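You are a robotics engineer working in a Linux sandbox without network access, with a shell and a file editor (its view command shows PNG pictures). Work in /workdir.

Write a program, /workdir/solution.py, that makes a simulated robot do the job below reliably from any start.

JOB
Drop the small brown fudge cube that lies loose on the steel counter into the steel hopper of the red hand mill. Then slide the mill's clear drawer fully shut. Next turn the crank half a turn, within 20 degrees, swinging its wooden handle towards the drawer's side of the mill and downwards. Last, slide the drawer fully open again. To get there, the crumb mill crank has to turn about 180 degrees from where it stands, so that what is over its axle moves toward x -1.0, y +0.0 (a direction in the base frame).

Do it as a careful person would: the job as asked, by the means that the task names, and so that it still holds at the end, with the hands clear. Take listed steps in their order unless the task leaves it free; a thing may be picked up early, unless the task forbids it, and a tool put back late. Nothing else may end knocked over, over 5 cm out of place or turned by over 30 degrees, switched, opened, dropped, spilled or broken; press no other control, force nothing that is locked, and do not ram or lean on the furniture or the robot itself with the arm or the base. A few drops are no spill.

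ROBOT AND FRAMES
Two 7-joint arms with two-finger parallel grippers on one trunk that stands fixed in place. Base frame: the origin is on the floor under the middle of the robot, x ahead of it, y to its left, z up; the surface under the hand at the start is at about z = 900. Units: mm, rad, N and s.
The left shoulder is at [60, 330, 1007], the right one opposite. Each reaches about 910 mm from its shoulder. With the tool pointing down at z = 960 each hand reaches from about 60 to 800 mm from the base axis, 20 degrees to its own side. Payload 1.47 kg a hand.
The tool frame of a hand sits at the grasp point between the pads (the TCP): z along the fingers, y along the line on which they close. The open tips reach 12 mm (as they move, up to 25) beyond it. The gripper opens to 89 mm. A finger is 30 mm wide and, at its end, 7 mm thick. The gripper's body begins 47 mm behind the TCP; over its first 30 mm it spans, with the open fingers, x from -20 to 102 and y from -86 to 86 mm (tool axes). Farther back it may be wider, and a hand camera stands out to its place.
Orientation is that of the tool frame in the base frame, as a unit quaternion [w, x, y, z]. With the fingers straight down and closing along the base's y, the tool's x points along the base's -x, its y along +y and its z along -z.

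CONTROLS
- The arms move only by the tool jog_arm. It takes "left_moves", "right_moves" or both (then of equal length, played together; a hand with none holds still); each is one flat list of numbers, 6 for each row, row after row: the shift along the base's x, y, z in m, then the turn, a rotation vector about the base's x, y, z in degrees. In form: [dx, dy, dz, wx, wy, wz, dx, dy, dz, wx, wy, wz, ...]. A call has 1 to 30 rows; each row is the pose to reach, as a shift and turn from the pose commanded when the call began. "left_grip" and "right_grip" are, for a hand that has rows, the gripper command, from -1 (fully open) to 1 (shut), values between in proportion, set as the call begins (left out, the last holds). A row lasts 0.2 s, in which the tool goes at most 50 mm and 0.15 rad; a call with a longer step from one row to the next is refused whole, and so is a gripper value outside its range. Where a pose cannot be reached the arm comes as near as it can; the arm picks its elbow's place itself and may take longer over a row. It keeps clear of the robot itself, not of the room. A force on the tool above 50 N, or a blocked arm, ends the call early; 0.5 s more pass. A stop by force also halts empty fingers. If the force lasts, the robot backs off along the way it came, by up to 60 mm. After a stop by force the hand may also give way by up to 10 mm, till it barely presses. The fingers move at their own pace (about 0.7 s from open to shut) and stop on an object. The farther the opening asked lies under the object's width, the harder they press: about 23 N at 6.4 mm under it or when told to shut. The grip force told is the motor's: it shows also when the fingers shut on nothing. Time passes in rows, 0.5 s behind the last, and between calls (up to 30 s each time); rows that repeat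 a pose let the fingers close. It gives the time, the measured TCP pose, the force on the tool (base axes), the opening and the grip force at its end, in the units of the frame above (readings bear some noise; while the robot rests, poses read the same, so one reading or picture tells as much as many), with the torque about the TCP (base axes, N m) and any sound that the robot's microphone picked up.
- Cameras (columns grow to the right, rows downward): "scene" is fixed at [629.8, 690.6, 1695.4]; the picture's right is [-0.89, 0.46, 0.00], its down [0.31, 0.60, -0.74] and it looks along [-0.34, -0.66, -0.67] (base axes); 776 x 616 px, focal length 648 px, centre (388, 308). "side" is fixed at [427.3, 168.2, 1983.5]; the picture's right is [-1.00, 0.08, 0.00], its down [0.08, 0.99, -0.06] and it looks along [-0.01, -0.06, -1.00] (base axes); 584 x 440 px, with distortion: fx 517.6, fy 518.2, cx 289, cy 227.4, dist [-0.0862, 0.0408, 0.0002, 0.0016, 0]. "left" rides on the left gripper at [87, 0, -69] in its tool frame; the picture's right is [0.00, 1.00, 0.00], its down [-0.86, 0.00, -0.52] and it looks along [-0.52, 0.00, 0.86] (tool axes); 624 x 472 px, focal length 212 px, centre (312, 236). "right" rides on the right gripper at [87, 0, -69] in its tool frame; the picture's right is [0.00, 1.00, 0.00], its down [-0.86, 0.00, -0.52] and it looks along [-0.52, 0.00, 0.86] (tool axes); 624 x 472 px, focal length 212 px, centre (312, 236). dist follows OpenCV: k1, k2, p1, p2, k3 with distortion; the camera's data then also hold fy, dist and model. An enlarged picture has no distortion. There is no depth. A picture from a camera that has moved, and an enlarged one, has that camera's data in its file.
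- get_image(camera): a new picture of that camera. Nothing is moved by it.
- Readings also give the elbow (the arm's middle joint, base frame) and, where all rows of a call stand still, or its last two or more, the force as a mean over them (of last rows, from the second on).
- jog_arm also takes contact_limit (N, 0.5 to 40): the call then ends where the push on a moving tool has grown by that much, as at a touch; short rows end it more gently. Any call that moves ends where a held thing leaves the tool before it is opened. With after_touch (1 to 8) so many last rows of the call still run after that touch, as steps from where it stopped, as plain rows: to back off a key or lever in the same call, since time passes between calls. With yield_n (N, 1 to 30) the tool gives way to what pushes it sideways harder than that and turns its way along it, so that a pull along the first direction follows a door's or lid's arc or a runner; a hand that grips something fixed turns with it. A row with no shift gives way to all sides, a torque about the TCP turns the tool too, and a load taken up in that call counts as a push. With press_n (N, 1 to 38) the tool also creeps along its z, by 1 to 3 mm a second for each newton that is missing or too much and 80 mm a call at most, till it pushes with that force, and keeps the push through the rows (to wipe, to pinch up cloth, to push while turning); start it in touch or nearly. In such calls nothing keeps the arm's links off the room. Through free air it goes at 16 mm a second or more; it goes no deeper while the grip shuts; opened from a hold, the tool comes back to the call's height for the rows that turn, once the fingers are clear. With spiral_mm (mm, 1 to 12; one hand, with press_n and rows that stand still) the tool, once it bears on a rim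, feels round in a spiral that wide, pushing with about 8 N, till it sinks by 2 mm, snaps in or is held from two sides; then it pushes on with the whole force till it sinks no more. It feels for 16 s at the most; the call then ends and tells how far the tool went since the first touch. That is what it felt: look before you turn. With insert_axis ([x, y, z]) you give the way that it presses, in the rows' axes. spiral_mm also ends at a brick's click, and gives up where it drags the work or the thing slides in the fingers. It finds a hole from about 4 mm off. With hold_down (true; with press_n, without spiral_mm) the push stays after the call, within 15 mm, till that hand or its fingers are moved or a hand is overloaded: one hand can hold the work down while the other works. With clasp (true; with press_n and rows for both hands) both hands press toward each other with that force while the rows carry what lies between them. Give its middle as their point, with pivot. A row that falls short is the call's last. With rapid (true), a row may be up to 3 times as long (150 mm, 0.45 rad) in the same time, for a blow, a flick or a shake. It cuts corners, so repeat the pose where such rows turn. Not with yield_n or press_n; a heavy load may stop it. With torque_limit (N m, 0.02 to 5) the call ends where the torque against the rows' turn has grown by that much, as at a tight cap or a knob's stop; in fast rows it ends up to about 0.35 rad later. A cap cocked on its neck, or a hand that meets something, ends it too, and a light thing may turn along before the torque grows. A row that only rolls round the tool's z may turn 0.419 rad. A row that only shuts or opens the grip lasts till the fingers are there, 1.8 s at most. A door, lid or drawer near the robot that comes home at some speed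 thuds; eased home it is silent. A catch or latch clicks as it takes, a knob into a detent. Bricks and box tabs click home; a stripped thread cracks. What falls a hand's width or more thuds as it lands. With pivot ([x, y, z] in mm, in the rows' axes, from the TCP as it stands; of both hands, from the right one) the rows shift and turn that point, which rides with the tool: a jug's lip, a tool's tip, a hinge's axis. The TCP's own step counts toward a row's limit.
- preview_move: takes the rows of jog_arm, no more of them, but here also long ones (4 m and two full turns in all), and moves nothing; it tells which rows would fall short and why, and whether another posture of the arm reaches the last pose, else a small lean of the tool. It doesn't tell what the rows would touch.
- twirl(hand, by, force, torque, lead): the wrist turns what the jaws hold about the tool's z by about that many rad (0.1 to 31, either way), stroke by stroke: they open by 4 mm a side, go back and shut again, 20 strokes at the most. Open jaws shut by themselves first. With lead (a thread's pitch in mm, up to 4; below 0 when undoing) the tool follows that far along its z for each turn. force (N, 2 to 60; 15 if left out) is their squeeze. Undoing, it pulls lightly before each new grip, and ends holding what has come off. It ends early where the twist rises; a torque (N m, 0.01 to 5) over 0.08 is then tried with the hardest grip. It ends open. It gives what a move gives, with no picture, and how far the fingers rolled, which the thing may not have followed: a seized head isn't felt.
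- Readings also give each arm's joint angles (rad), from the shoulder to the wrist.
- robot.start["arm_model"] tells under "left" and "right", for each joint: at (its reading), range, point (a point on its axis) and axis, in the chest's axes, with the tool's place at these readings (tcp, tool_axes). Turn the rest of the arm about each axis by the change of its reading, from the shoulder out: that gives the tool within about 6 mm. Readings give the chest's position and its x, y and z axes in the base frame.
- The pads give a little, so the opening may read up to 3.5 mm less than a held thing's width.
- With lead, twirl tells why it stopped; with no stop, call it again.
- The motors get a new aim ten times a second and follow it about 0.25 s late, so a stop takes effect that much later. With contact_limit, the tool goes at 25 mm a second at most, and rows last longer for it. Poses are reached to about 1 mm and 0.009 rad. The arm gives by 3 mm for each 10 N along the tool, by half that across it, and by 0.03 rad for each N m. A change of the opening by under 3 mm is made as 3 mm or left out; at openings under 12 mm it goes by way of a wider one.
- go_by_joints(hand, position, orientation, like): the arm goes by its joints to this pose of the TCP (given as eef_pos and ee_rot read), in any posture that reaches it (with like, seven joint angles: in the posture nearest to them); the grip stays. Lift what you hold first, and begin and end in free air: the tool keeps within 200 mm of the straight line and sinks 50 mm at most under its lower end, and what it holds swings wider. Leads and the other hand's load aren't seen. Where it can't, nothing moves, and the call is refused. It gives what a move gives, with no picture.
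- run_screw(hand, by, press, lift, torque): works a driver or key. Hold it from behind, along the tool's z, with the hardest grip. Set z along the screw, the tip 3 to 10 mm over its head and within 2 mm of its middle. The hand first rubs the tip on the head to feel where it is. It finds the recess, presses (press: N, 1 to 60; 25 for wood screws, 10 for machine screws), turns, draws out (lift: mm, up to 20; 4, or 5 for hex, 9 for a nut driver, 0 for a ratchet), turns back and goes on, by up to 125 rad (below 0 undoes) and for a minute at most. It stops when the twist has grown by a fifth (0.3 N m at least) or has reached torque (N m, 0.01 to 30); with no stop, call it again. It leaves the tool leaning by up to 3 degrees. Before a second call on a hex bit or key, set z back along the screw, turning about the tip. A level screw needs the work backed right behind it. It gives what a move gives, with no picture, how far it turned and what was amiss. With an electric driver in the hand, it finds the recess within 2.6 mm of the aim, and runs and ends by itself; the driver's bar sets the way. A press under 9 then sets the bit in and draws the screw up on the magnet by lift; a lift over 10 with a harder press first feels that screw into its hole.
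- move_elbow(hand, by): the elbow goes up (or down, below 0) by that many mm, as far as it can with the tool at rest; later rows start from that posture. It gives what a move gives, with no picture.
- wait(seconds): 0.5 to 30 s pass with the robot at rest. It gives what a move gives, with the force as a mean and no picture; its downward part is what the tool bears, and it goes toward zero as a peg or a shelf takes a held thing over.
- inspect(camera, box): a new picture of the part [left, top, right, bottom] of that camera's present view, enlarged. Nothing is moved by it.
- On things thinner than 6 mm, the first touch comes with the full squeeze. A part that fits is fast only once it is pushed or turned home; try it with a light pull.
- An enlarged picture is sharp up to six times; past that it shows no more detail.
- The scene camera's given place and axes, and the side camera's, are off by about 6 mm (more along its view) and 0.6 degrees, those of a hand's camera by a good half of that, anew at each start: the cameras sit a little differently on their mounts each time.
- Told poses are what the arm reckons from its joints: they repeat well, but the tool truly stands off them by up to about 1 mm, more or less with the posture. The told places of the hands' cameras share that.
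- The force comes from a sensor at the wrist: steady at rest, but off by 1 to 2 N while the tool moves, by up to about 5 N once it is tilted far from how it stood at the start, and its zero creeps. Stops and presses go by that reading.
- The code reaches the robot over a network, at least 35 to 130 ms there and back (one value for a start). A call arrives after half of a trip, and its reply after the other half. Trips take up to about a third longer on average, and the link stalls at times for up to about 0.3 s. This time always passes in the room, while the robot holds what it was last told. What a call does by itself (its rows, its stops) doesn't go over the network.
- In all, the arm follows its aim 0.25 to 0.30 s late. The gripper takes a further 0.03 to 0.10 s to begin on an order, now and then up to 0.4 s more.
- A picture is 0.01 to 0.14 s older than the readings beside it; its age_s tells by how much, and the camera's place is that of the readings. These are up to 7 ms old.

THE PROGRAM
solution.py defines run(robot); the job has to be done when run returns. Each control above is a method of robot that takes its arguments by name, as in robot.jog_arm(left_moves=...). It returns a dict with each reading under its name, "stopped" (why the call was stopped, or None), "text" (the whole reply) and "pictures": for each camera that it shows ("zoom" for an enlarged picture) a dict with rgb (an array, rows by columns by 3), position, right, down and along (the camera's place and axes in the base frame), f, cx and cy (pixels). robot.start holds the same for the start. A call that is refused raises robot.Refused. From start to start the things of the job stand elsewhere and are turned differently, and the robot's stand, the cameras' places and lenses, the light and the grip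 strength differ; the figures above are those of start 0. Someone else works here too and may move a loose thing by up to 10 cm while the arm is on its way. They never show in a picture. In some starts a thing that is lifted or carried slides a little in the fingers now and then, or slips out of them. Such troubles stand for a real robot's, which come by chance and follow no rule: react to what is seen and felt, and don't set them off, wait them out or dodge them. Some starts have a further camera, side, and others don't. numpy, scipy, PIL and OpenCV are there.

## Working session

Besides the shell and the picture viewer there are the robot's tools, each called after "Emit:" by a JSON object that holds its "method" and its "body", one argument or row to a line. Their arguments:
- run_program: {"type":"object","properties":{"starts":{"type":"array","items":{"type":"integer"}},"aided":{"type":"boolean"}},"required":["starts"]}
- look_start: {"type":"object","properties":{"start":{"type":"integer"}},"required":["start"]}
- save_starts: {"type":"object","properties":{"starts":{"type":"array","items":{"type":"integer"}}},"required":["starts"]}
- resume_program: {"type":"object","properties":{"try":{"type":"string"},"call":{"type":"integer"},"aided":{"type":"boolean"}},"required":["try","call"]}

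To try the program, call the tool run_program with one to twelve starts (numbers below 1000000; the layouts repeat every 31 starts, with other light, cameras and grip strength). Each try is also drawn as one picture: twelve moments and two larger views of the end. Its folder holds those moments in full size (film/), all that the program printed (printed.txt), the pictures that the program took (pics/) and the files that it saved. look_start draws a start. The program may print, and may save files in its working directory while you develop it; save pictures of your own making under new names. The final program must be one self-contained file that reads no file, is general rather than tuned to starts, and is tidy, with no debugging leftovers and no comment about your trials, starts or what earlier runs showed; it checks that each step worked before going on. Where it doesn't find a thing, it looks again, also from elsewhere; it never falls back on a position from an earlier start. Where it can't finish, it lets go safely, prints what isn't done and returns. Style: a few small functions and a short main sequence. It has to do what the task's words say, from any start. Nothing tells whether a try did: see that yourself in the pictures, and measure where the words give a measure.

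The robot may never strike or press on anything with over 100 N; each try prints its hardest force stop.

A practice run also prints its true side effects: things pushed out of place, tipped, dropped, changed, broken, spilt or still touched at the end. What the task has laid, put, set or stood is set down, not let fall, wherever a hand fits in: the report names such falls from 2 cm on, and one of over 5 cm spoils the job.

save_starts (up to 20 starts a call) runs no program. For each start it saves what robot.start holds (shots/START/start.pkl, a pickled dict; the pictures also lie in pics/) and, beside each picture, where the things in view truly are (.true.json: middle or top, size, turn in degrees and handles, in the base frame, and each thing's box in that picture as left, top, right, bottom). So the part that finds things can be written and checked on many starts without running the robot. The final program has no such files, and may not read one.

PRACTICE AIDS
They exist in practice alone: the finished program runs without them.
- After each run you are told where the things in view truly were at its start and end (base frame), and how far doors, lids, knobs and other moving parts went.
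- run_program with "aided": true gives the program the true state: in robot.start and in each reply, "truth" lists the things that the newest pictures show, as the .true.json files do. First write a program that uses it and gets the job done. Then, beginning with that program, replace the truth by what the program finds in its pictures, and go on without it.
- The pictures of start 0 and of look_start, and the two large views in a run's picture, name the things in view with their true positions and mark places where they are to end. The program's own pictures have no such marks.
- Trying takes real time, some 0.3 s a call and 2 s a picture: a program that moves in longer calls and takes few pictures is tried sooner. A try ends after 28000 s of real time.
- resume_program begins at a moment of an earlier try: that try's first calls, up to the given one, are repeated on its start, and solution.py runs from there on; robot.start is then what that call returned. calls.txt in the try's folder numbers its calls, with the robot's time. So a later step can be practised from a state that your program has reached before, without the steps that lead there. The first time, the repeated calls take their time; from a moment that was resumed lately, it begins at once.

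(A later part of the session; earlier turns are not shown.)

Emit:
{"method": "run_program", "body": {
  "starts": [4041,4042,4045,4046,4047,4048,4054,4055,4056,4057,4058]
}}

```text
start 4041: the program ran to its end; ended at 132 s after 60 calls; force stops 0; side effects: none; picture: runs/047_start4041/film.png
truly, at the start (base frame, mm): fudge piece middle [693.0, 191.0, 908.0], turned -155.0 degrees; crumb mill hopper top [530.0, 20.0, 1065.0], turned -90.0 degrees; crumb mill drawer middle [426.0, 20.0, 939.0], slid to 90.0 (shut 0.0, open 90.0); crumb mill crank middle [530.0, 6.0, 1036.0], turned to 0.0 degrees (shut 0.0, open 360.0); crumb mill middle [530.0, 20.0, 1017.0], turned -90.0 degrees
truly, at the end (base frame, mm): fudge piece middle [516.0, 11.0, 1070.0], turned -90.0 degrees; crumb mill hopper top [530.0, 20.0, 1065.0], turned -90.0 degrees; crumb mill drawer middle [426.0, 20.0, 939.0], slid to 90.0 (shut 0.0, open 90.0); crumb mill crank middle [530.0, 6.0, 1024.0], turned to 180.6 degrees (shut 0.0, open 360.0); juice beaker middle [428.0, -350.0, 937.0], turned 180.0 degrees; induction plate heat dial middle [489.0, 340.0, 937.0], turned to 210.0 degrees (shut 210.0, open 0.0); citrus press lever middle [665.0, -540.0, 1280.0], turned to 80.0 degrees (shut 80.0, open 0.0)
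truly, parts that move: crumb mill drawer slides from 0 (shut) to 90 (open) mm: 90 at the start, -0 to 90 on the way, 90 at the end; crumb mill crank turns from 0 (shut) to 360 (open) degrees: 0 at the start, 0 to 180.6 on the way, 180.6 at the end; induction plate heat dial turns from 210 (shut) to 0 (open) degrees: 210 at the start, 210 to 210 on the way, 210 at the end; citrus press lever turns from 80 (shut) to 0 (open) degrees: 80 at the start, 80 to 80 on the way, 80 at the end; whisk drawer slides from 0 (shut) to 595 (open) mm: 0 at the start, 0 to 0 on the way, 0 at the end
Done.

start 4042: the program ran to its end; ended at 132 s after 59 calls; force stops 0; side effects: none; picture: runs/047_start4042/film.png
truly, at the start (base frame, mm): fudge piece middle [584.0, 161.0, 908.0], turned -51.0 degrees; crumb mill hopper top [580.0, 20.0, 1065.0], turned -90.0 degrees; crumb mill drawer middle [476.0, 20.0, 939.0], slid to 90.0 (shut 0.0, open 90.0); crumb mill crank middle [580.0, 6.0, 1036.0], turned to 0.0 degrees (shut 0.0, open 360.0)
truly, at the end (base frame, mm): fudge piece middle [603.0, -2.0, 1069.0], turned 0.0 degrees; crumb mill hopper top [580.0, 20.0, 1065.0], turned -90.0 degrees; crumb mill drawer middle [476.0, 20.0, 939.0], slid to 90.0 (shut 0.0, open 90.0); crumb mill crank middle [580.0, 6.0, 1024.0], turned to 179.9 degrees (shut 0.0, open 360.0); juice beaker middle [478.0, -350.0, 937.0], turned 180.0 degrees; induction plate heat dial middle [539.0, 340.0, 937.0], turned to 210.0 degrees (shut 210.0, open 0.0)
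truly, parts that move: crumb mill drawer slides from 0 (shut) to 90 (open) mm: 90 at the start, -0 to 90 on the way, 90 at the end; crumb mill crank turns from 0 (shut) to 360 (open) degrees: 0 at the start, 0 to 179.9 on the way, 179.9 at the end; induction plate heat dial turns from 210 (shut) to 0 (open) degrees: 210 at the start, 210 to 210 on the way, 210 at the end; citrus press lever turns from 80 (shut) to 0 (open) degrees: 80 at the start, 80 to 80 on the way, 80 at the end; whisk drawer slides from 0 (shut) to 595 (open) mm: 0 at the start, 0 to 0 on the way, 0 at the end
Done.

start 4045: the program ran to its end; ended at 213 s after 104 calls; force stops 0; side effects: none; picture: runs/047_start4045/film.png
truly, at the start (base frame, mm): fudge piece middle [459.0, 238.0, 908.0], turned 80.0 degrees; crumb mill hopper top [580.0, 120.0, 1065.0], turned -90.0 degrees; crumb mill drawer middle [476.0, 120.0, 939.0], slid to 90.0 (shut 0.0, open 90.0); crumb mill crank middle [580.0, 107.0, 1036.0], turned to 0.0 degrees (shut 0.0, open 360.0)
truly, at the end (base frame, mm): fudge piece middle [566.0, 112.0, 1070.0], turned 180.0 degrees; crumb mill hopper top [580.0, 120.0, 1065.0], turned -90.0 degrees; crumb mill drawer middle [476.0, 120.0, 939.0], slid to 90.0 (shut 0.0, open 90.0); crumb mill crank middle [580.0, 107.0, 1024.0], turned to 181.4 degrees (shut 0.0, open 360.0); juice beaker middle [478.0, -250.0, 937.0], turned -180.0 degrees; citrus press lever middle [715.0, -440.0, 1280.0], turned to 80.0 degrees (shut 80.0, open 0.0); induction plate heat dial middle [539.0, 440.0, 937.0], turned to 210.0 degrees (shut 210.0, open 0.0)
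truly, parts that move: crumb mill drawer slides from 0 (shut) to 90 (open) mm: 90 at the start, -0 to 90 on the way, 90 at the end; crumb mill crank turns from 0 (shut) to 360 (open) degrees: 0 at the start, 0 to 181.4 on the way, 181.4 at the end; induction plate heat dial turns from 210 (shut) to 0 (open) degrees: 210 at the start, 210 to 210 on the way, 210 at the end; citrus press lever turns from 80 (shut) to 0 (open) degrees: 80 at the start, 80 to 80 on the way, 80 at the end; sugar cupboard door turns from 0 (shut) to 110 (open) degrees: 0 at the start, 0 to 0 on the way, 0 at the end; whisk drawer slides from 0 (shut) to 595 (open) mm: 0 at the start, 0 to 0 on the way, 0 at the end
feed_hopper: the cube slipped from the fingers
feed_hopper: the cube slipped from the fingers
Done.

start 4046: the program ran to its end; ended at 170 s after 84 calls; force stops 0; side effects: none; picture: runs/047_start4046/film.png
truly, at the start (base frame, mm): fudge piece middle [619.0, 243.0, 908.0], turned -142.0 degrees; crumb mill hopper top [580.0, 20.0, 1065.0], turned -90.0 degrees; crumb mill drawer middle [476.0, 20.0, 939.0], slid to 90.0 (shut 0.0, open 90.0); crumb mill crank middle [580.0, 7.0, 1036.0], turned to 0.0 degrees (shut 0.0, open 360.0)
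truly, at the end (base frame, mm): fudge piece middle [567.0, 29.0, 1070.0], turned -90.0 degrees; crumb mill hopper top [580.0, 20.0, 1065.0], turned -90.0 degrees; crumb mill drawer middle [476.0, 20.0, 939.0], slid to 90.0 (shut 0.0, open 90.0); crumb mill crank middle [580.0, 7.0, 1024.0], turned to 184.1 degrees (shut 0.0, open 360.0); juice beaker middle [478.0, -350.0, 937.0], turned -180.0 degrees; induction plate heat dial middle [539.0, 340.0, 937.0], turned to 210.0 degrees (shut 210.0, open 0.0)
truly, parts that move: crumb mill drawer slides from 0 (shut) to 90 (open) mm: 90 at the start, -0 to 90 on the way, 90 at the end; crumb mill crank turns from 0 (shut) to 360 (open) degrees: 0 at the start, 0 to 184.1 on the way, 184.1 at the end; induction plate heat dial turns from 210 (shut) to 0 (open) degrees: 210 at the start, 210 to 210 on the way, 210 at the end; citrus press lever turns from 80 (shut) to 0 (open) degrees: 80 at the start, 80 to 80 on the way, 80 at the end; whisk drawer slides from 0 (shut) to 595 (open) mm: 0 at the start, 0 to 0 on the way, 0 at the end
feed_hopper: the cube slipped from the fingers
Done.

start 4047: the program ran to its end; ended at 138 s after 61 calls; force stops 0; side effects: none; picture: runs/047_start4047/film.png
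truly, at the start (base frame, mm): fudge piece middle [628.0, 218.0, 908.0], turned -138.0 degrees; crumb mill hopper top [530.0, 70.0, 1065.0], turned -90.0 degrees; crumb mill drawer middle [426.0, 70.0, 939.0], slid to 90.0 (shut 0.0, open 90.0); crumb mill crank middle [530.0, 56.0, 1036.0], turned to 0.0 degrees (shut 0.0, open 360.0); crumb mill middle [530.0, 70.0, 1017.0], turned -90.0 degrees
truly, at the end (base frame, mm): fudge piece middle [511.0, 72.0, 1070.0], turned -141.0 degrees; crumb mill hopper top [530.0, 70.0, 1065.0], turned -90.0 degrees; crumb mill drawer middle [426.0, 70.0, 939.0], slid to 90.0 (shut 0.0, open 90.0); crumb mill crank middle [531.0, 56.0, 1024.0], turned to 185.7 degrees (shut 0.0, open 360.0); juice beaker middle [428.0, -300.0, 937.0], turned 180.0 degrees; citrus press lever middle [665.0, -490.0, 1280.0], turned to 80.0 degrees (shut 80.0, open 0.0); induction plate heat dial middle [489.0, 390.0, 937.0], turned to 210.0 degrees (shut 210.0, open 0.0)
truly, parts that move: crumb mill drawer slides from 0 (shut) to 90 (open) mm: 90 at the start, -0 to 90 on the way, 90 at the end; crumb mill crank turns from 0 (shut) to 360 (open) degrees: 0 at the start, 0 to 185.7 on the way, 185.7 at the end; induction plate heat dial turns from 210 (shut) to 0 (open) degrees: 210 at the start, 210 to 210 on the way, 210 at the end; citrus press lever turns from 80 (shut) to 0 (open) degrees: 80 at the start, 80 to 80 on the way, 80 at the end; whisk drawer slides from 0 (shut) to 595 (open) mm: 0 at the start, 0 to 0 on the way, 0 at the end
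Done.

start 4048: the program ran to its end; ended at 137 s after 59 calls; force stops 0; side effects: none; picture: runs/047_start4048/film.png
truly, at the start (base frame, mm): fudge piece middle [539.0, 178.0, 908.0], turned -16.0 degrees; crumb mill hopper top [530.0, 20.0, 1065.0], turned -90.0 degrees; crumb mill drawer middle [426.0, 20.0, 939.0], slid to 90.0 (shut 0.0, open 90.0); crumb mill crank middle [530.0, 6.0, 1036.0], turned to 0.0 degrees (shut 0.0, open 360.0); crumb mill middle [530.0, 20.0, 1017.0], turned -90.0 degrees
truly, at the end (base frame, mm): fudge piece middle [508.0, 22.0, 1072.0], turned -160.0 degrees; crumb mill hopper top [530.0, 20.0, 1065.0], turned -90.0 degrees; crumb mill drawer middle [426.0, 20.0, 939.0], slid to 90.0 (shut 0.0, open 90.0); crumb mill crank middle [530.0, 6.0, 1024.0], turned to 181.6 degrees (shut 0.0, open 360.0); juice beaker middle [428.0, -350.0, 937.0], turned 180.0 degrees; induction plate heat dial middle [489.0, 340.0, 937.0], turned to 210.0 degrees (shut 210.0, open 0.0); citrus press lever middle [665.0, -540.0, 1280.0], turned to 80.0 degrees (shut 80.0, open 0.0)
truly, parts that move: crumb mill drawer slides from 0 (shut) to 90 (open) mm: 90 at the start, -0 to 90 on the way, 90 at the end; crumb mill crank turns from 0 (shut) to 360 (open) degrees: 0 at the start, 0 to 181.6 on the way, 181.6 at the end; induction plate heat dial turns from 210 (shut) to 0 (open) degrees: 210 at the start, 210 to 210 on the way, 210 at the end; citrus press lever turns from 80 (shut) to 0 (open) degrees: 80 at the start, 80 to 80 on the way, 80 at the end; whisk drawer slides from 0 (shut) to 595 (open) mm: 0 at the start, 0 to 0 on the way, 0 at the end
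Done.

start 4054: the program ran to its end; ended at 131 s after 60 calls; force stops 0; side effects: none; picture: runs/047_start4054/film.png
truly, at the start (base frame, mm): fudge piece middle [336.0, 206.0, 908.0], turned 98.0 degrees; crumb mill hopper top [530.0, 70.0, 1065.0], turned -90.0 degrees; crumb mill drawer middle [426.0, 70.0, 939.0], slid to 90.0 (shut 0.0, open 90.0); crumb mill crank middle [530.0, 57.0, 1036.0], turned to 0.0 degrees (shut 0.0, open 360.0); crumb mill middle [530.0, 70.0, 1017.0], turned -90.0 degrees
truly, at the end (base frame, mm): fudge piece middle [516.0, 81.0, 1070.0], turned 90.0 degrees; crumb mill hopper top [530.0, 70.0, 1065.0], turned -90.0 degrees; crumb mill drawer middle [426.0, 70.0, 939.0], slid to 90.0 (shut 0.0, open 90.0); crumb mill crank middle [530.0, 57.0, 1024.0], turned to 181.0 degrees (shut 0.0, open 360.0); juice beaker middle [428.0, -300.0, 937.0], turned -180.0 degrees; citrus press lever middle [665.0, -490.0, 1280.0], turned to 80.0 degrees (shut 80.0, open 0.0); induction plate heat dial middle [489.0, 390.0, 937.0], turned to 210.0 degrees (shut 210.0, open 0.0)
truly, parts that move: crumb mill drawer slides from 0 (shut) to 90 (open) mm: 90 at the start, -0 to 90 on the way, 90 at the end; crumb mill crank turns from 0 (shut) to 360 (open) degrees: 0 at the start, 0 to 181 on the way, 181 at the end; induction plate heat dial turns from 210 (shut) to 0 (open) degrees: 210 at the start, 210 to 210 on the way, 210 at the end; citrus press lever turns from 80 (shut) to 0 (open) degrees: 80 at the start, 80 to 80 on the way, 80 at the end; sugar cupboard door turns from 0 (shut) to 110 (open) degrees: 0 at the start, 0 to 0 on the way, 0 at the end; whisk drawer slides from 0 (shut) to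 595 (open) mm: 0 at the start, 0 to 0 on the way, 0 at the end
Done.

start 4055: the program ran to its end; ended at 171 s after 83 calls; force stops 0; side effects: none; picture: runs/047_start4055/film.png
truly, at the start (base frame, mm): fudge piece middle [669.0, 226.0, 908.0], turned -97.0 degrees; crumb mill hopper top [530.0, 70.0, 1065.0], turned -90.0 degrees; crumb mill drawer middle [426.0, 70.0, 939.0], slid to 90.0 (shut 0.0, open 90.0); crumb mill crank middle [530.0, 56.0, 1036.0], turned to 0.0 degrees (shut 0.0, open 360.0); crumb mill middle [530.0, 70.0, 1017.0], turned -90.0 degrees
truly, at the end (base frame, mm): fudge piece middle [517.0, 67.0, 1070.0], turned -90.0 degrees; crumb mill hopper top [530.0, 70.0, 1065.0], turned -90.0 degrees; crumb mill drawer middle [426.0, 70.0, 939.0], slid to 90.0 (shut 0.0, open 90.0); crumb mill crank middle [530.0, 56.0, 1024.0], turned to 181.9 degrees (shut 0.0, open 360.0); juice beaker middle [428.0, -300.0, 937.0], turned 180.0 degrees; citrus press lever middle [665.0, -490.0, 1280.0], turned to 80.0 degrees (shut 80.0, open 0.0); induction plate heat dial middle [489.0, 390.0, 937.0], turned to 210.0 degrees (shut 210.0, open 0.0)
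truly, parts that move: crumb mill drawer slides from 0 (shut) to 90 (open) mm: 90 at the start, -0 to 90 on the way, 90 at the end; crumb mill crank turns from 0 (shut) to 360 (open) degrees: 0 at the start, 0 to 181.9 on the way, 181.9 at the end; induction plate heat dial turns from 210 (shut) to 0 (open) degrees: 210 at the start, 210 to 210 on the way, 210 at the end; citrus press lever turns from 80 (shut) to 0 (open) degrees: 80 at the start, 80 to 80 on the way, 80 at the end; whisk drawer slides from 0 (shut) to 595 (open) mm: 0 at the start, 0 to 0 on the way, 0 at the end
feed_hopper: the fingers missed the cube
Done.

start 4056: the program ran to its end; ended at 131 s after 60 calls; force stops 0; side effects: none; picture: runs/047_start4056/film.png
truly, at the start (base frame, mm): fudge piece middle [623.0, 277.0, 908.0], turned 133.0 degrees; crumb mill drawer middle [426.0, 70.0, 939.0], slid to 90.0 (shut 0.0, open 90.0); crumb mill crank middle [530.0, 57.0, 1036.0], turned to 0.0 degrees (shut 0.0, open 360.0); crumb mill middle [530.0, 70.0, 1017.0], turned -90.0 degrees
truly, at the end (base frame, mm): fudge piece middle [516.0, 78.0, 1070.0], turned 90.0 degrees; crumb mill hopper top [530.0, 70.0, 1065.0], turned -90.0 degrees; crumb mill drawer middle [426.0, 70.0, 939.0], slid to 89.9 (shut 0.0, open 90.0); crumb mill crank middle [530.0, 57.0, 1024.0], turned to 178.3 degrees (shut 0.0, open 360.0); juice beaker middle [428.0, -300.0, 937.0], turned -180.0 degrees; citrus press lever middle [665.0, -490.0, 1280.0], turned to 80.0 degrees (shut 80.0, open 0.0); induction plate heat dial middle [489.0, 390.0, 937.0], turned to 210.0 degrees (shut 210.0, open 0.0)
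truly, parts that move: crumb mill drawer slides from 0 (shut) to 90 (open) mm: 90 at the start, -0 to 90 on the way, 89.9 at the end; crumb mill crank turns from 0 (shut) to 360 (open) degrees: 0 at the start, 0 to 178.3 on the way, 178.3 at the end; induction plate heat dial turns from 210 (shut) to 0 (open) degrees: 210 at the start, 210 to 210 on the way, 210 at the end; citrus press lever turns from 80 (shut) to 0 (open) degrees: 80 at the start, 80 to 80 on the way, 80 at the end; whisk drawer slides from 0 (shut) to 595 (open) mm: 0 at the start, 0 to 0 on the way, 0 at the end
Done.

start 4057: the program ran to its end; ended at 140 s after 59 calls; force stops 0; side effects: none; picture: runs/047_start4057/film.png
truly, at the start (base frame, mm): fudge piece middle [482.0, 426.0, 908.0], turned 113.0 degrees; crumb mill hopper top [580.0, 70.0, 1065.0], turned -90.0 degrees; crumb mill drawer middle [476.0, 70.0, 939.0], slid to 90.0 (shut 0.0, open 90.0); crumb mill crank middle [580.0, 56.0, 1036.0], turned to 0.0 degrees (shut 0.0, open 360.0)
truly, at the end (base frame, mm): fudge piece middle [556.0, 71.0, 1071.0], turned 93.0 degrees; crumb mill hopper top [580.0, 70.0, 1065.0], turned -90.0 degrees; crumb mill drawer middle [476.0, 70.0, 939.0], slid to 90.0 (shut 0.0, open 90.0); crumb mill crank middle [580.0, 56.0, 1024.0], turned to 179.3 degrees (shut 0.0, open 360.0); juice beaker middle [478.0, -300.0, 937.0], turned 180.0 degrees; induction plate heat dial middle [539.0, 390.0, 937.0], turned to 210.0 degrees (shut 210.0, open 0.0); citrus press lever middle [715.0, -490.0, 1280.0], turned to 80.0 degrees (shut 80.0, open 0.0)
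truly, parts that move: crumb mill drawer slides from 0 (shut) to 90 (open) mm: 90 at the start, -0 to 90 on the way, 90 at the end; crumb mill crank turns from 0 (shut) to 360 (open) degrees: 0 at the start, 0 to 179.3 on the way, 179.3 at the end; induction plate heat dial turns from 210 (shut) to 0 (open) degrees: 210 at the start, 210 to 210 on the way, 210 at the end; citrus press lever turns from 80 (shut) to 0 (open) degrees: 80 at the start, 80 to 80 on the way, 80 at the end; whisk drawer slides from 0 (shut) to 595 (open) mm: 0 at the start, 0 to 0 on the way, 0 at the end
Done.

start 4058: the program ran to its end; ended at 140 s after 60 calls; force stops 0; side effects: none; picture: runs/047_start4058/film.png
truly, at the start (base frame, mm): fudge piece middle [426.0, 306.0, 908.0], turned 86.0 degrees; crumb mill hopper top [530.0, 70.0, 1065.0], turned -90.0 degrees; crumb mill drawer middle [426.0, 70.0, 939.0], slid to 90.0 (shut 0.0, open 90.0); crumb mill crank middle [530.0, 56.0, 1036.0], turned to 0.0 degrees (shut 0.0, open 360.0); crumb mill middle [530.0, 70.0, 1017.0], turned -90.0 degrees
truly, at the end (base frame, mm): fudge piece middle [516.0, 81.0, 1070.0], turned 90.0 degrees; crumb mill hopper top [530.0, 70.0, 1065.0], turned -90.0 degrees; crumb mill drawer middle [426.0, 70.0, 939.0], slid to 90.0 (shut 0.0, open 90.0); crumb mill crank middle [531.0, 56.0, 1024.0], turned to 186.3 degrees (shut 0.0, open 360.0); juice beaker middle [428.0, -300.0, 937.0], turned 180.0 degrees; citrus press lever middle [665.0, -490.0, 1280.0], turned to 80.0 degrees (shut 80.0, open 0.0); induction plate heat dial middle [489.0, 390.0, 937.0], turned to 210.0 degrees (shut 210.0, open 0.0)
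truly, parts that move: crumb mill drawer slides from 0 (shut) to 90 (open) mm: 90 at the start, -0 to 90 on the way, 90 at the end; crumb mill crank turns from 0 (shut) to 360 (open) degrees: 0 at the start, 0 to 186.3 on the way, 186.3 at the end; induction plate heat dial turns from 210 (shut) to 0 (open) degrees: 210 at the start, 210 to 210 on the way, 210 at the end; citrus press lever turns from 80 (shut) to 0 (open) degrees: 80 at the start, 80 to 80 on the way, 80 at the end; sugar cupboard door turns from 0 (shut) to 110 (open) degrees: 0 at the start, 0 to 0 on the way, 0 at the end; whisk drawer slides from 0 (shut) to 595 (open) mm: 0 at the start, 0 to 0 on the way, 0 at the end
Done.
```

View /workdir/runs/047_start4045/film.png

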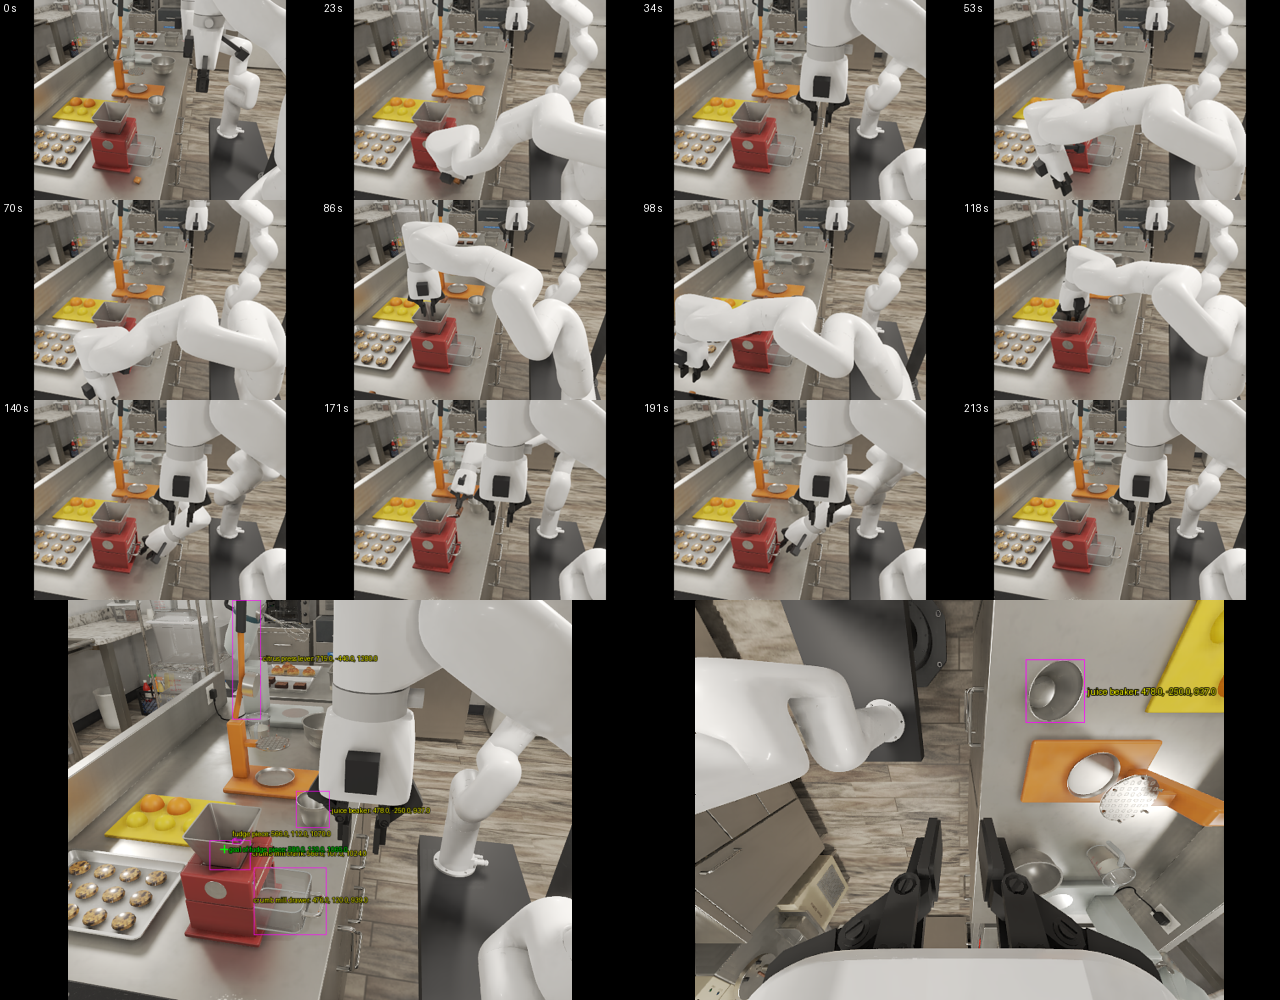

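Emit:
{"method": "run_program", "body": {
  "starts": [4030,4031,4032,4033,4034,4035,4036,4037,4038,4039]
}}

```text
start 4030: the program ran to its end; ended at 167 s after 81 calls; force stops 0; side effects: none; picture: runs/048_start4030/film.png
truly, at the start (base frame, mm): fudge piece middle [360.0, 363.0, 908.0], turned 171.0 degrees; crumb mill hopper top [530.0, 120.0, 1065.0], turned -90.0 degrees; crumb mill drawer middle [426.0, 120.0, 939.0], slid to 90.0 (shut 0.0, open 90.0); crumb mill crank middle [530.0, 107.0, 1036.0], turned to 0.0 degrees (shut 0.0, open 360.0); crumb mill middle [530.0, 120.0, 1017.0], turned -90.0 degrees
truly, at the end (base frame, mm): fudge piece middle [505.0, 131.0, 1071.0], turned 179.0 degrees; crumb mill hopper top [530.0, 120.0, 1065.0], turned -90.0 degrees; crumb mill drawer middle [426.0, 120.0, 939.0], slid to 90.0 (shut 0.0, open 90.0); crumb mill crank middle [530.0, 107.0, 1024.0], turned to 178.6 degrees (shut 0.0, open 360.0); citrus press lever middle [665.0, -440.0, 1280.0], turned to 80.0 degrees (shut 80.0, open 0.0); juice beaker middle [428.0, -250.0, 937.0], turned -180.0 degrees; induction plate heat dial middle [489.0, 440.0, 937.0], turned to 210.0 degrees (shut 210.0, open 0.0); crumb mill middle [530.0, 120.0, 1017.0], turned -90.0 degrees
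truly, parts that move: crumb mill drawer slides from 0 (shut) to 90 (open) mm: 90 at the start, -0 to 90 on the way, 90 at the end; crumb mill crank turns from 0 (shut) to 360 (open) degrees: 0 at the start, 0 to 178.6 on the way, 178.6 at the end; induction plate heat dial turns from 210 (shut) to 0 (open) degrees: 210 at the start, 210 to 210 on the way, 210 at the end; citrus press lever turns from 80 (shut) to 0 (open) degrees: 80 at the start, 80 to 80 on the way, 80 at the end; sugar cupboard door turns from 0 (shut) to 110 (open) degrees: 0 at the start, 0 to 0 on the way, 0 at the end; whisk drawer slides from 0 (shut) to 595 (open) mm: 0 at the start, 0 to 0 on the way, 0 at the end
feed_hopper: the fingers missed the cube
Done.

start 4031: the program ran to its end; ended at 131 s after 59 calls; force stops 0; side effects: none; picture: runs/048_start4031/film.png
truly, at the start (base frame, mm): fudge piece middle [386.0, 200.0, 908.0], turned -116.0 degrees; crumb mill hopper top [580.0, 20.0, 1065.0], turned -90.0 degrees; crumb mill drawer middle [476.0, 20.0, 939.0], slid to 90.0 (shut 0.0, open 90.0); crumb mill crank middle [580.0, 6.0, 1036.0], turned to 0.0 degrees (shut 0.0, open 360.0); crumb mill middle [580.0, 20.0, 1017.0], turned -90.0 degrees
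truly, at the end (base frame, mm): fudge piece middle [605.0, 13.0, 1071.0], turned -90.0 degrees; crumb mill hopper top [580.0, 20.0, 1065.0], turned -90.0 degrees; crumb mill drawer middle [476.0, 20.0, 939.0], slid to 90.0 (shut 0.0, open 90.0); crumb mill crank middle [580.0, 6.0, 1024.0], turned to 180.9 degrees (shut 0.0, open 360.0); juice beaker middle [478.0, -350.0, 937.0], turned 180.0 degrees; induction plate heat dial middle [539.0, 340.0, 937.0], turned to 210.0 degrees (shut 210.0, open 0.0)
truly, parts that move: crumb mill drawer slides from 0 (shut) to 90 (open) mm: 90 at the start, -0 to 90 on the way, 90 at the end; crumb mill crank turns from 0 (shut) to 360 (open) degrees: 0 at the start, 0 to 180.9 on the way, 180.9 at the end; induction plate heat dial turns from 210 (shut) to 0 (open) degrees: 210 at the start, 210 to 210 on the way, 210 at the end; sugar cupboard door turns from 0 (shut) to 110 (open) degrees: 0 at the start, 0 to 0 on the way, 0 at the end; citrus press lever turns from 80 (shut) to 0 (open) degrees: 80 at the start, 80 to 80 on the way, 80 at the end; whisk drawer slides from 0 (shut) to 595 (open) mm: 0 at the start, 0 to 0 on the way, 0 at the end
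Done.

start 4032: the program ran to its end; ended at 135 s after 60 calls; force stops 0; side effects: none; picture: runs/048_start4032/film.png
truly, at the start (base frame, mm): fudge piece middle [507.0, 70.0, 908.0], turned 50.0 degrees; crumb mill hopper top [480.0, -80.0, 1065.0], turned -90.0 degrees; crumb mill drawer middle [376.0, -80.0, 939.0], slid to 90.0 (shut 0.0, open 90.0); crumb mill crank middle [480.0, -94.0, 1036.0], turned to 0.0 degrees (shut 0.0, open 360.0); crumb mill middle [480.0, -80.0, 1017.0], turned -90.0 degrees; induction plate heat dial middle [439.0, 240.0, 937.0], turned to 210.0 degrees (shut 210.0, open 0.0)
truly, at the end (base frame, mm): fudge piece middle [461.0, -76.0, 1070.0], turned 43.0 degrees; crumb mill hopper top [480.0, -80.0, 1065.0], turned -90.0 degrees; crumb mill drawer middle [376.0, -80.0, 939.0], slid to 90.0 (shut 0.0, open 90.0); crumb mill crank middle [480.0, -94.0, 1024.0], turned to 180.7 degrees (shut 0.0, open 360.0); juice beaker middle [378.0, -450.0, 937.0], turned 180.0 degrees; induction plate heat dial middle [439.0, 240.0, 937.0], turned to 210.0 degrees (shut 210.0, open 0.0); crumb mill middle [480.0, -80.0, 1017.0], turned -90.0 degrees; citrus press lever middle [615.0, -640.0, 1280.0], turned to 80.0 degrees (shut 80.0, open 0.0)
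truly, parts that move: crumb mill drawer slides from 0 (shut) to 90 (open) mm: 90 at the start, -0 to 90 on the way, 90 at the end; crumb mill crank turns from 0 (shut) to 360 (open) degrees: 0 at the start, 0 to 180.7 on the way, 180.7 at the end; induction plate heat dial turns from 210 (shut) to 0 (open) degrees: 210 at the start, 210 to 210 on the way, 210 at the end; citrus press lever turns from 80 (shut) to 0 (open) degrees: 80 at the start, 80 to 80 on the way, 80 at the end; whisk drawer slides from 0 (shut) to 595 (open) mm: 0 at the start, 0 to 0 on the way, 0 at the end
Done.

start 4033: the program ran to its end; ended at 208 s after 99 calls; force stops 0; side effects: none; picture: runs/048_start4033/film.png
truly, at the start (base frame, mm): fudge piece middle [376.0, 173.0, 908.0], turned -34.0 degrees; crumb mill hopper top [530.0, 70.0, 1065.0], turned -90.0 degrees; crumb mill drawer middle [426.0, 70.0, 939.0], slid to 90.0 (shut 0.0, open 90.0); crumb mill crank middle [530.0, 56.0, 1036.0], turned to 0.0 degrees (shut 0.0, open 360.0); crumb mill middle [530.0, 70.0, 1017.0], turned -90.0 degrees
truly, at the end (base frame, mm): fudge piece middle [507.0, 84.0, 1072.0], turned 0.0 degrees; crumb mill hopper top [530.0, 70.0, 1065.0], turned -90.0 degrees; crumb mill drawer middle [426.0, 70.0, 939.0], slid to 90.0 (shut 0.0, open 90.0); crumb mill crank middle [530.0, 56.0, 1024.0], turned to 177.4 degrees (shut 0.0, open 360.0); juice beaker middle [428.0, -300.0, 937.0], turned 180.0 degrees; citrus press lever middle [665.0, -490.0, 1280.0], turned to 80.0 degrees (shut 80.0, open 0.0); induction plate heat dial middle [489.0, 390.0, 937.0], turned to 210.0 degrees (shut 210.0, open 0.0)
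truly, parts that move: crumb mill drawer slides from 0 (shut) to 90 (open) mm: 90 at the start, -0 to 90 on the way, 90 at the end; crumb mill crank turns from 0 (shut) to 360 (open) degrees: 0 at the start, 0 to 177.4 on the way, 177.4 at the end; induction plate heat dial turns from 210 (shut) to 0 (open) degrees: 210 at the start, 210 to 210 on the way, 210 at the end; citrus press lever turns from 80 (shut) to 0 (open) degrees: 80 at the start, 80 to 80 on the way, 80 at the end; sugar cupboard door turns from 0 (shut) to 110 (open) degrees: 0 at the start, 0 to 0 on the way, 0 at the end; whisk drawer slides from 0 (shut) to 595 (open) mm: 0 at the start, 0 to 0 on the way, 0 at the end
feed_hopper: the cube slipped from the fingers
feed_hopper: the cube is no longer where it was
Done.

start 4034: the program ran to its end; ended at 169 s after 82 calls; force stops 0; side effects: none; picture: runs/048_start4034/film.png
truly, at the start (base frame, mm): fudge piece middle [492.0, 460.0, 908.0], turned 126.0 degrees; crumb mill drawer middle [476.0, 120.0, 939.0], slid to 90.0 (shut 0.0, open 90.0); crumb mill crank middle [580.0, 107.0, 1036.0], turned to 0.0 degrees (shut 0.0, open 360.0)
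truly, at the end (base frame, mm): fudge piece middle [596.0, 116.0, 1073.0], turned 126.0 degrees; crumb mill hopper top [580.0, 120.0, 1065.0], turned -90.0 degrees; crumb mill drawer middle [476.0, 120.0, 939.0], slid to 90.0 (shut 0.0, open 90.0); crumb mill crank middle [580.0, 107.0, 1024.0], turned to 182.0 degrees (shut 0.0, open 360.0); juice beaker middle [478.0, -250.0, 937.0], turned -180.0 degrees; citrus press lever middle [715.0, -440.0, 1280.0], turned to 80.0 degrees (shut 80.0, open 0.0); induction plate heat dial middle [539.0, 440.0, 937.0], turned to 210.0 degrees (shut 210.0, open 0.0)
truly, parts that move: crumb mill drawer slides from 0 (shut) to 90 (open) mm: 90 at the start, -0 to 90 on the way, 90 at the end; crumb mill crank turns from 0 (shut) to 360 (open) degrees: 0 at the start, 0 to 182 on the way, 182 at the end; induction plate heat dial turns from 210 (shut) to 0 (open) degrees: 210 at the start, 210 to 210 on the way, 210 at the end; citrus press lever turns from 80 (shut) to 0 (open) degrees: 80 at the start, 80 to 80 on the way, 80 at the end; whisk drawer slides from 0 (shut) to 595 (open) mm: 0 at the start, 0 to 0 on the way, 0 at the end
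feed_hopper: the fingers missed the cube
Done.

start 4035: the program ran to its end; ended at 141 s after 60 calls; force stops 0; side effects: none; picture: runs/048_start4035/film.png
truly, at the start (base frame, mm): fudge piece middle [726.0, 283.0, 908.0], turned -24.0 degrees; crumb mill hopper top [580.0, 120.0, 1065.0], turned -90.0 degrees; crumb mill drawer middle [476.0, 120.0, 939.0], slid to 90.0 (shut 0.0, open 90.0); crumb mill crank middle [580.0, 106.0, 1036.0], turned to 0.0 degrees (shut 0.0, open 360.0)
truly, at the end (base frame, mm): fudge piece middle [564.0, 116.0, 1072.0], turned 0.0 degrees; crumb mill hopper top [580.0, 120.0, 1065.0], turned -90.0 degrees; crumb mill drawer middle [476.0, 120.0, 939.0], slid to 90.0 (shut 0.0, open 90.0); crumb mill crank middle [581.0, 106.0, 1024.0], turned to 191.0 degrees (shut 0.0, open 360.0); juice beaker middle [478.0, -250.0, 937.0], turned 180.0 degrees; citrus press lever middle [715.0, -440.0, 1280.0], turned to 80.0 degrees (shut 80.0, open 0.0); induction plate heat dial middle [539.0, 440.0, 937.0], turned to 210.0 degrees (shut 210.0, open 0.0)
truly, parts that move: crumb mill drawer slides from 0 (shut) to 90 (open) mm: 90 at the start, -0 to 90 on the way, 90 at the end; crumb mill crank turns from 0 (shut) to 360 (open) degrees: 0 at the start, 0 to 191 on the way, 191 at the end; induction plate heat dial turns from 210 (shut) to 0 (open) degrees: 210 at the start, 210 to 210 on the way, 210 at the end; citrus press lever turns from 80 (shut) to 0 (open) degrees: 80 at the start, 80 to 80 on the way, 80 at the end; whisk drawer slides from 0 (shut) to 595 (open) mm: 0 at the start, 0 to 0 on the way, 0 at the end
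Done.

start 4036: the program ran to its end; ended at 140 s after 60 calls; force stops 0; side effects: none; picture: runs/048_start4036/film.png
truly, at the start (base frame, mm): fudge piece middle [390.0, 505.0, 908.0], turned -137.0 degrees; crumb mill hopper top [580.0, 120.0, 1065.0], turned -90.0 degrees; crumb mill drawer middle [476.0, 120.0, 939.0], slid to 90.0 (shut 0.0, open 90.0); crumb mill crank middle [580.0, 107.0, 1036.0], turned to 0.0 degrees (shut 0.0, open 360.0); juice beaker middle [478.0, -250.0, 937.0], turned -180.0 degrees; citrus press lever middle [715.0, -440.0, 1280.0], turned to 80.0 degrees (shut 80.0, open 0.0)
truly, at the end (base frame, mm): fudge piece middle [566.0, 119.0, 1070.0], turned 180.0 degrees; crumb mill hopper top [580.0, 120.0, 1065.0], turned -90.0 degrees; crumb mill drawer middle [476.0, 120.0, 939.0], slid to 90.0 (shut 0.0, open 90.0); crumb mill crank middle [580.0, 107.0, 1024.0], turned to 181.6 degrees (shut 0.0, open 360.0); juice beaker middle [478.0, -250.0, 937.0], turned -180.0 degrees; citrus press lever middle [715.0, -440.0, 1280.0], turned to 80.0 degrees (shut 80.0, open 0.0); induction plate heat dial middle [539.0, 440.0, 937.0], turned to 210.0 degrees (shut 210.0, open 0.0)
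truly, parts that move: crumb mill drawer slides from 0 (shut) to 90 (open) mm: 90 at the start, -0 to 90 on the way, 90 at the end; crumb mill crank turns from 0 (shut) to 360 (open) degrees: 0 at the start, 0 to 181.6 on the way, 181.6 at the end; citrus press lever turns from 80 (shut) to 0 (open) degrees: 80 at the start, 80 to 80 on the way, 80 at the end; induction plate heat dial turns from 210 (shut) to 0 (open) degrees: 210 at the start, 210 to 210 on the way, 210 at the end; whisk drawer slides from 0 (shut) to 595 (open) mm: 0 at the start, 0 to 0 on the way, 0 at the end
Done.

start 4037: the program ran to its end; ended at 162 s after 76 calls; force stops 0; side effects: none; picture: runs/048_start4037/film.png
truly, at the start (base frame, mm): fudge piece middle [735.0, -100.0, 908.0], turned 87.0 degrees; crumb mill hopper top [730.0, -230.0, 1065.0], turned -90.0 degrees; crumb mill drawer middle [626.0, -230.0, 939.0], slid to 90.0 (shut 0.0, open 90.0); crumb mill crank middle [730.0, -244.0, 1036.0], turned to 0.0 degrees (shut 0.0, open 360.0); saucepan lid middle [716.0, 592.0, 1015.0], turned -80.0 degrees
truly, at the end (base frame, mm): fudge piece middle [711.0, -221.0, 1071.0], turned 90.0 degrees; crumb mill hopper top [730.0, -230.0, 1065.0], turned -90.0 degrees; crumb mill drawer middle [626.0, -230.0, 939.0], slid to 90.0 (shut 0.0, open 90.0); crumb mill crank middle [730.0, -244.0, 1024.0], turned to 184.2 degrees (shut 0.0, open 360.0)
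truly, parts that move: crumb mill drawer slides from 0 (shut) to 90 (open) mm: 90 at the start, -0 to 90 on the way, 90 at the end; crumb mill crank turns from 0 (shut) to 360 (open) degrees: 0 at the start, 0 to 184.2 on the way, 184.2 at the end; induction plate heat dial turns from 210 (shut) to 0 (open) degrees: 210 at the start, 210 to 210 on the way, 210 at the end; whisk drawer slides from 0 (shut) to 595 (open) mm: 0 at the start, 0 to 0 on the way, 0 at the end
feed_hopper: the cube slipped from the fingers
Done.

start 4038: the program ran to its end; ended at 138 s after 59 calls; force stops 0; side effects: none; picture: runs/048_start4038/film.png
truly, at the start (base frame, mm): fudge piece middle [438.0, 277.0, 908.0], turned -72.0 degrees; crumb mill hopper top [580.0, 120.0, 1065.0], turned -90.0 degrees; crumb mill drawer middle [476.0, 120.0, 939.0], slid to 90.0 (shut 0.0, open 90.0); crumb mill crank middle [580.0, 107.0, 1036.0], turned to 0.0 degrees (shut 0.0, open 360.0)
truly, at the end (base frame, mm): fudge piece middle [603.0, 119.0, 1069.0], turned 0.0 degrees; crumb mill hopper top [580.0, 120.0, 1065.0], turned -90.0 degrees; crumb mill drawer middle [476.0, 120.0, 939.0], slid to 90.0 (shut 0.0, open 90.0); crumb mill crank middle [580.0, 107.0, 1024.0], turned to 176.6 degrees (shut 0.0, open 360.0); juice beaker middle [478.0, -250.0, 937.0], turned -180.0 degrees; citrus press lever middle [715.0, -440.0, 1280.0], turned to 80.0 degrees (shut 80.0, open 0.0); induction plate heat dial middle [539.0, 440.0, 937.0], turned to 210.0 degrees (shut 210.0, open 0.0)
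truly, parts that move: crumb mill drawer slides from 0 (shut) to 90 (open) mm: 90 at the start, -0 to 90 on the way, 90 at the end; crumb mill crank turns from 0 (shut) to 360 (open) degrees: 0 at the start, 0 to 176.6 on the way, 176.6 at the end; induction plate heat dial turns from 210 (shut) to 0 (open) degrees: 210 at the start, 210 to 210 on the way, 210 at the end; citrus press lever turns from 80 (shut) to 0 (open) degrees: 80 at the start, 80 to 80 on the way, 80 at the end; sugar cupboard door turns from 0 (shut) to 110 (open) degrees: 0 at the start, 0 to 0 on the way, 0 at the end; whisk drawer slides from 0 (shut) to 595 (open) mm: 0 at the start, 0 to 0 on the way, 0 at the end
Done.

start 4039: the program ran to its end; ended at 137 s after 60 calls; force stops 0; side effects: none; picture: runs/048_start4039/film.png
truly, at the start (base frame, mm): fudge piece middle [411.0, 168.0, 908.0], turned -156.0 degrees; crumb mill hopper top [530.0, 70.0, 1065.0], turned -90.0 degrees; crumb mill drawer middle [426.0, 70.0, 939.0], slid to 90.0 (shut 0.0, open 90.0); crumb mill crank middle [530.0, 56.0, 1036.0], turned to 0.0 degrees (shut 0.0, open 360.0); crumb mill middle [530.0, 70.0, 1017.0], turned -90.0 degrees
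truly, at the end (base frame, mm): fudge piece middle [517.0, 96.0, 1070.0], turned -90.0 degrees; crumb mill hopper top [530.0, 70.0, 1065.0], turned -90.0 degrees; crumb mill drawer middle [426.0, 70.0, 939.0], slid to 90.0 (shut 0.0, open 90.0); crumb mill crank middle [531.0, 56.0, 1024.0], turned to 184.6 degrees (shut 0.0, open 360.0); juice beaker middle [428.0, -300.0, 937.0], turned 180.0 degrees; citrus press lever middle [665.0, -490.0, 1280.0], turned to 80.0 degrees (shut 80.0, open 0.0); induction plate heat dial middle [489.0, 390.0, 937.0], turned to 210.0 degrees (shut 210.0, open 0.0)
truly, parts that move: crumb mill drawer slides from 0 (shut) to 90 (open) mm: 90 at the start, -0 to 90 on the way, 90 at the end; crumb mill crank turns from 0 (shut) to 360 (open) degrees: 0 at the start, 0 to 184.6 on the way, 184.6 at the end; induction plate heat dial turns from 210 (shut) to 0 (open) degrees: 210 at the start, 210 to 210 on the way, 210 at the end; citrus press lever turns from 80 (shut) to 0 (open) degrees: 80 at the start, 80 to 80 on the way, 80 at the end; sugar cupboard door turns from 0 (shut) to 110 (open) degrees: 0 at the start, 0 to 0 on the way, 0 at the end; whisk drawer slides from 0 (shut) to 595 (open) mm: 0 at the start, 0 to 0 on the way, 0 at the end
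Done.
```

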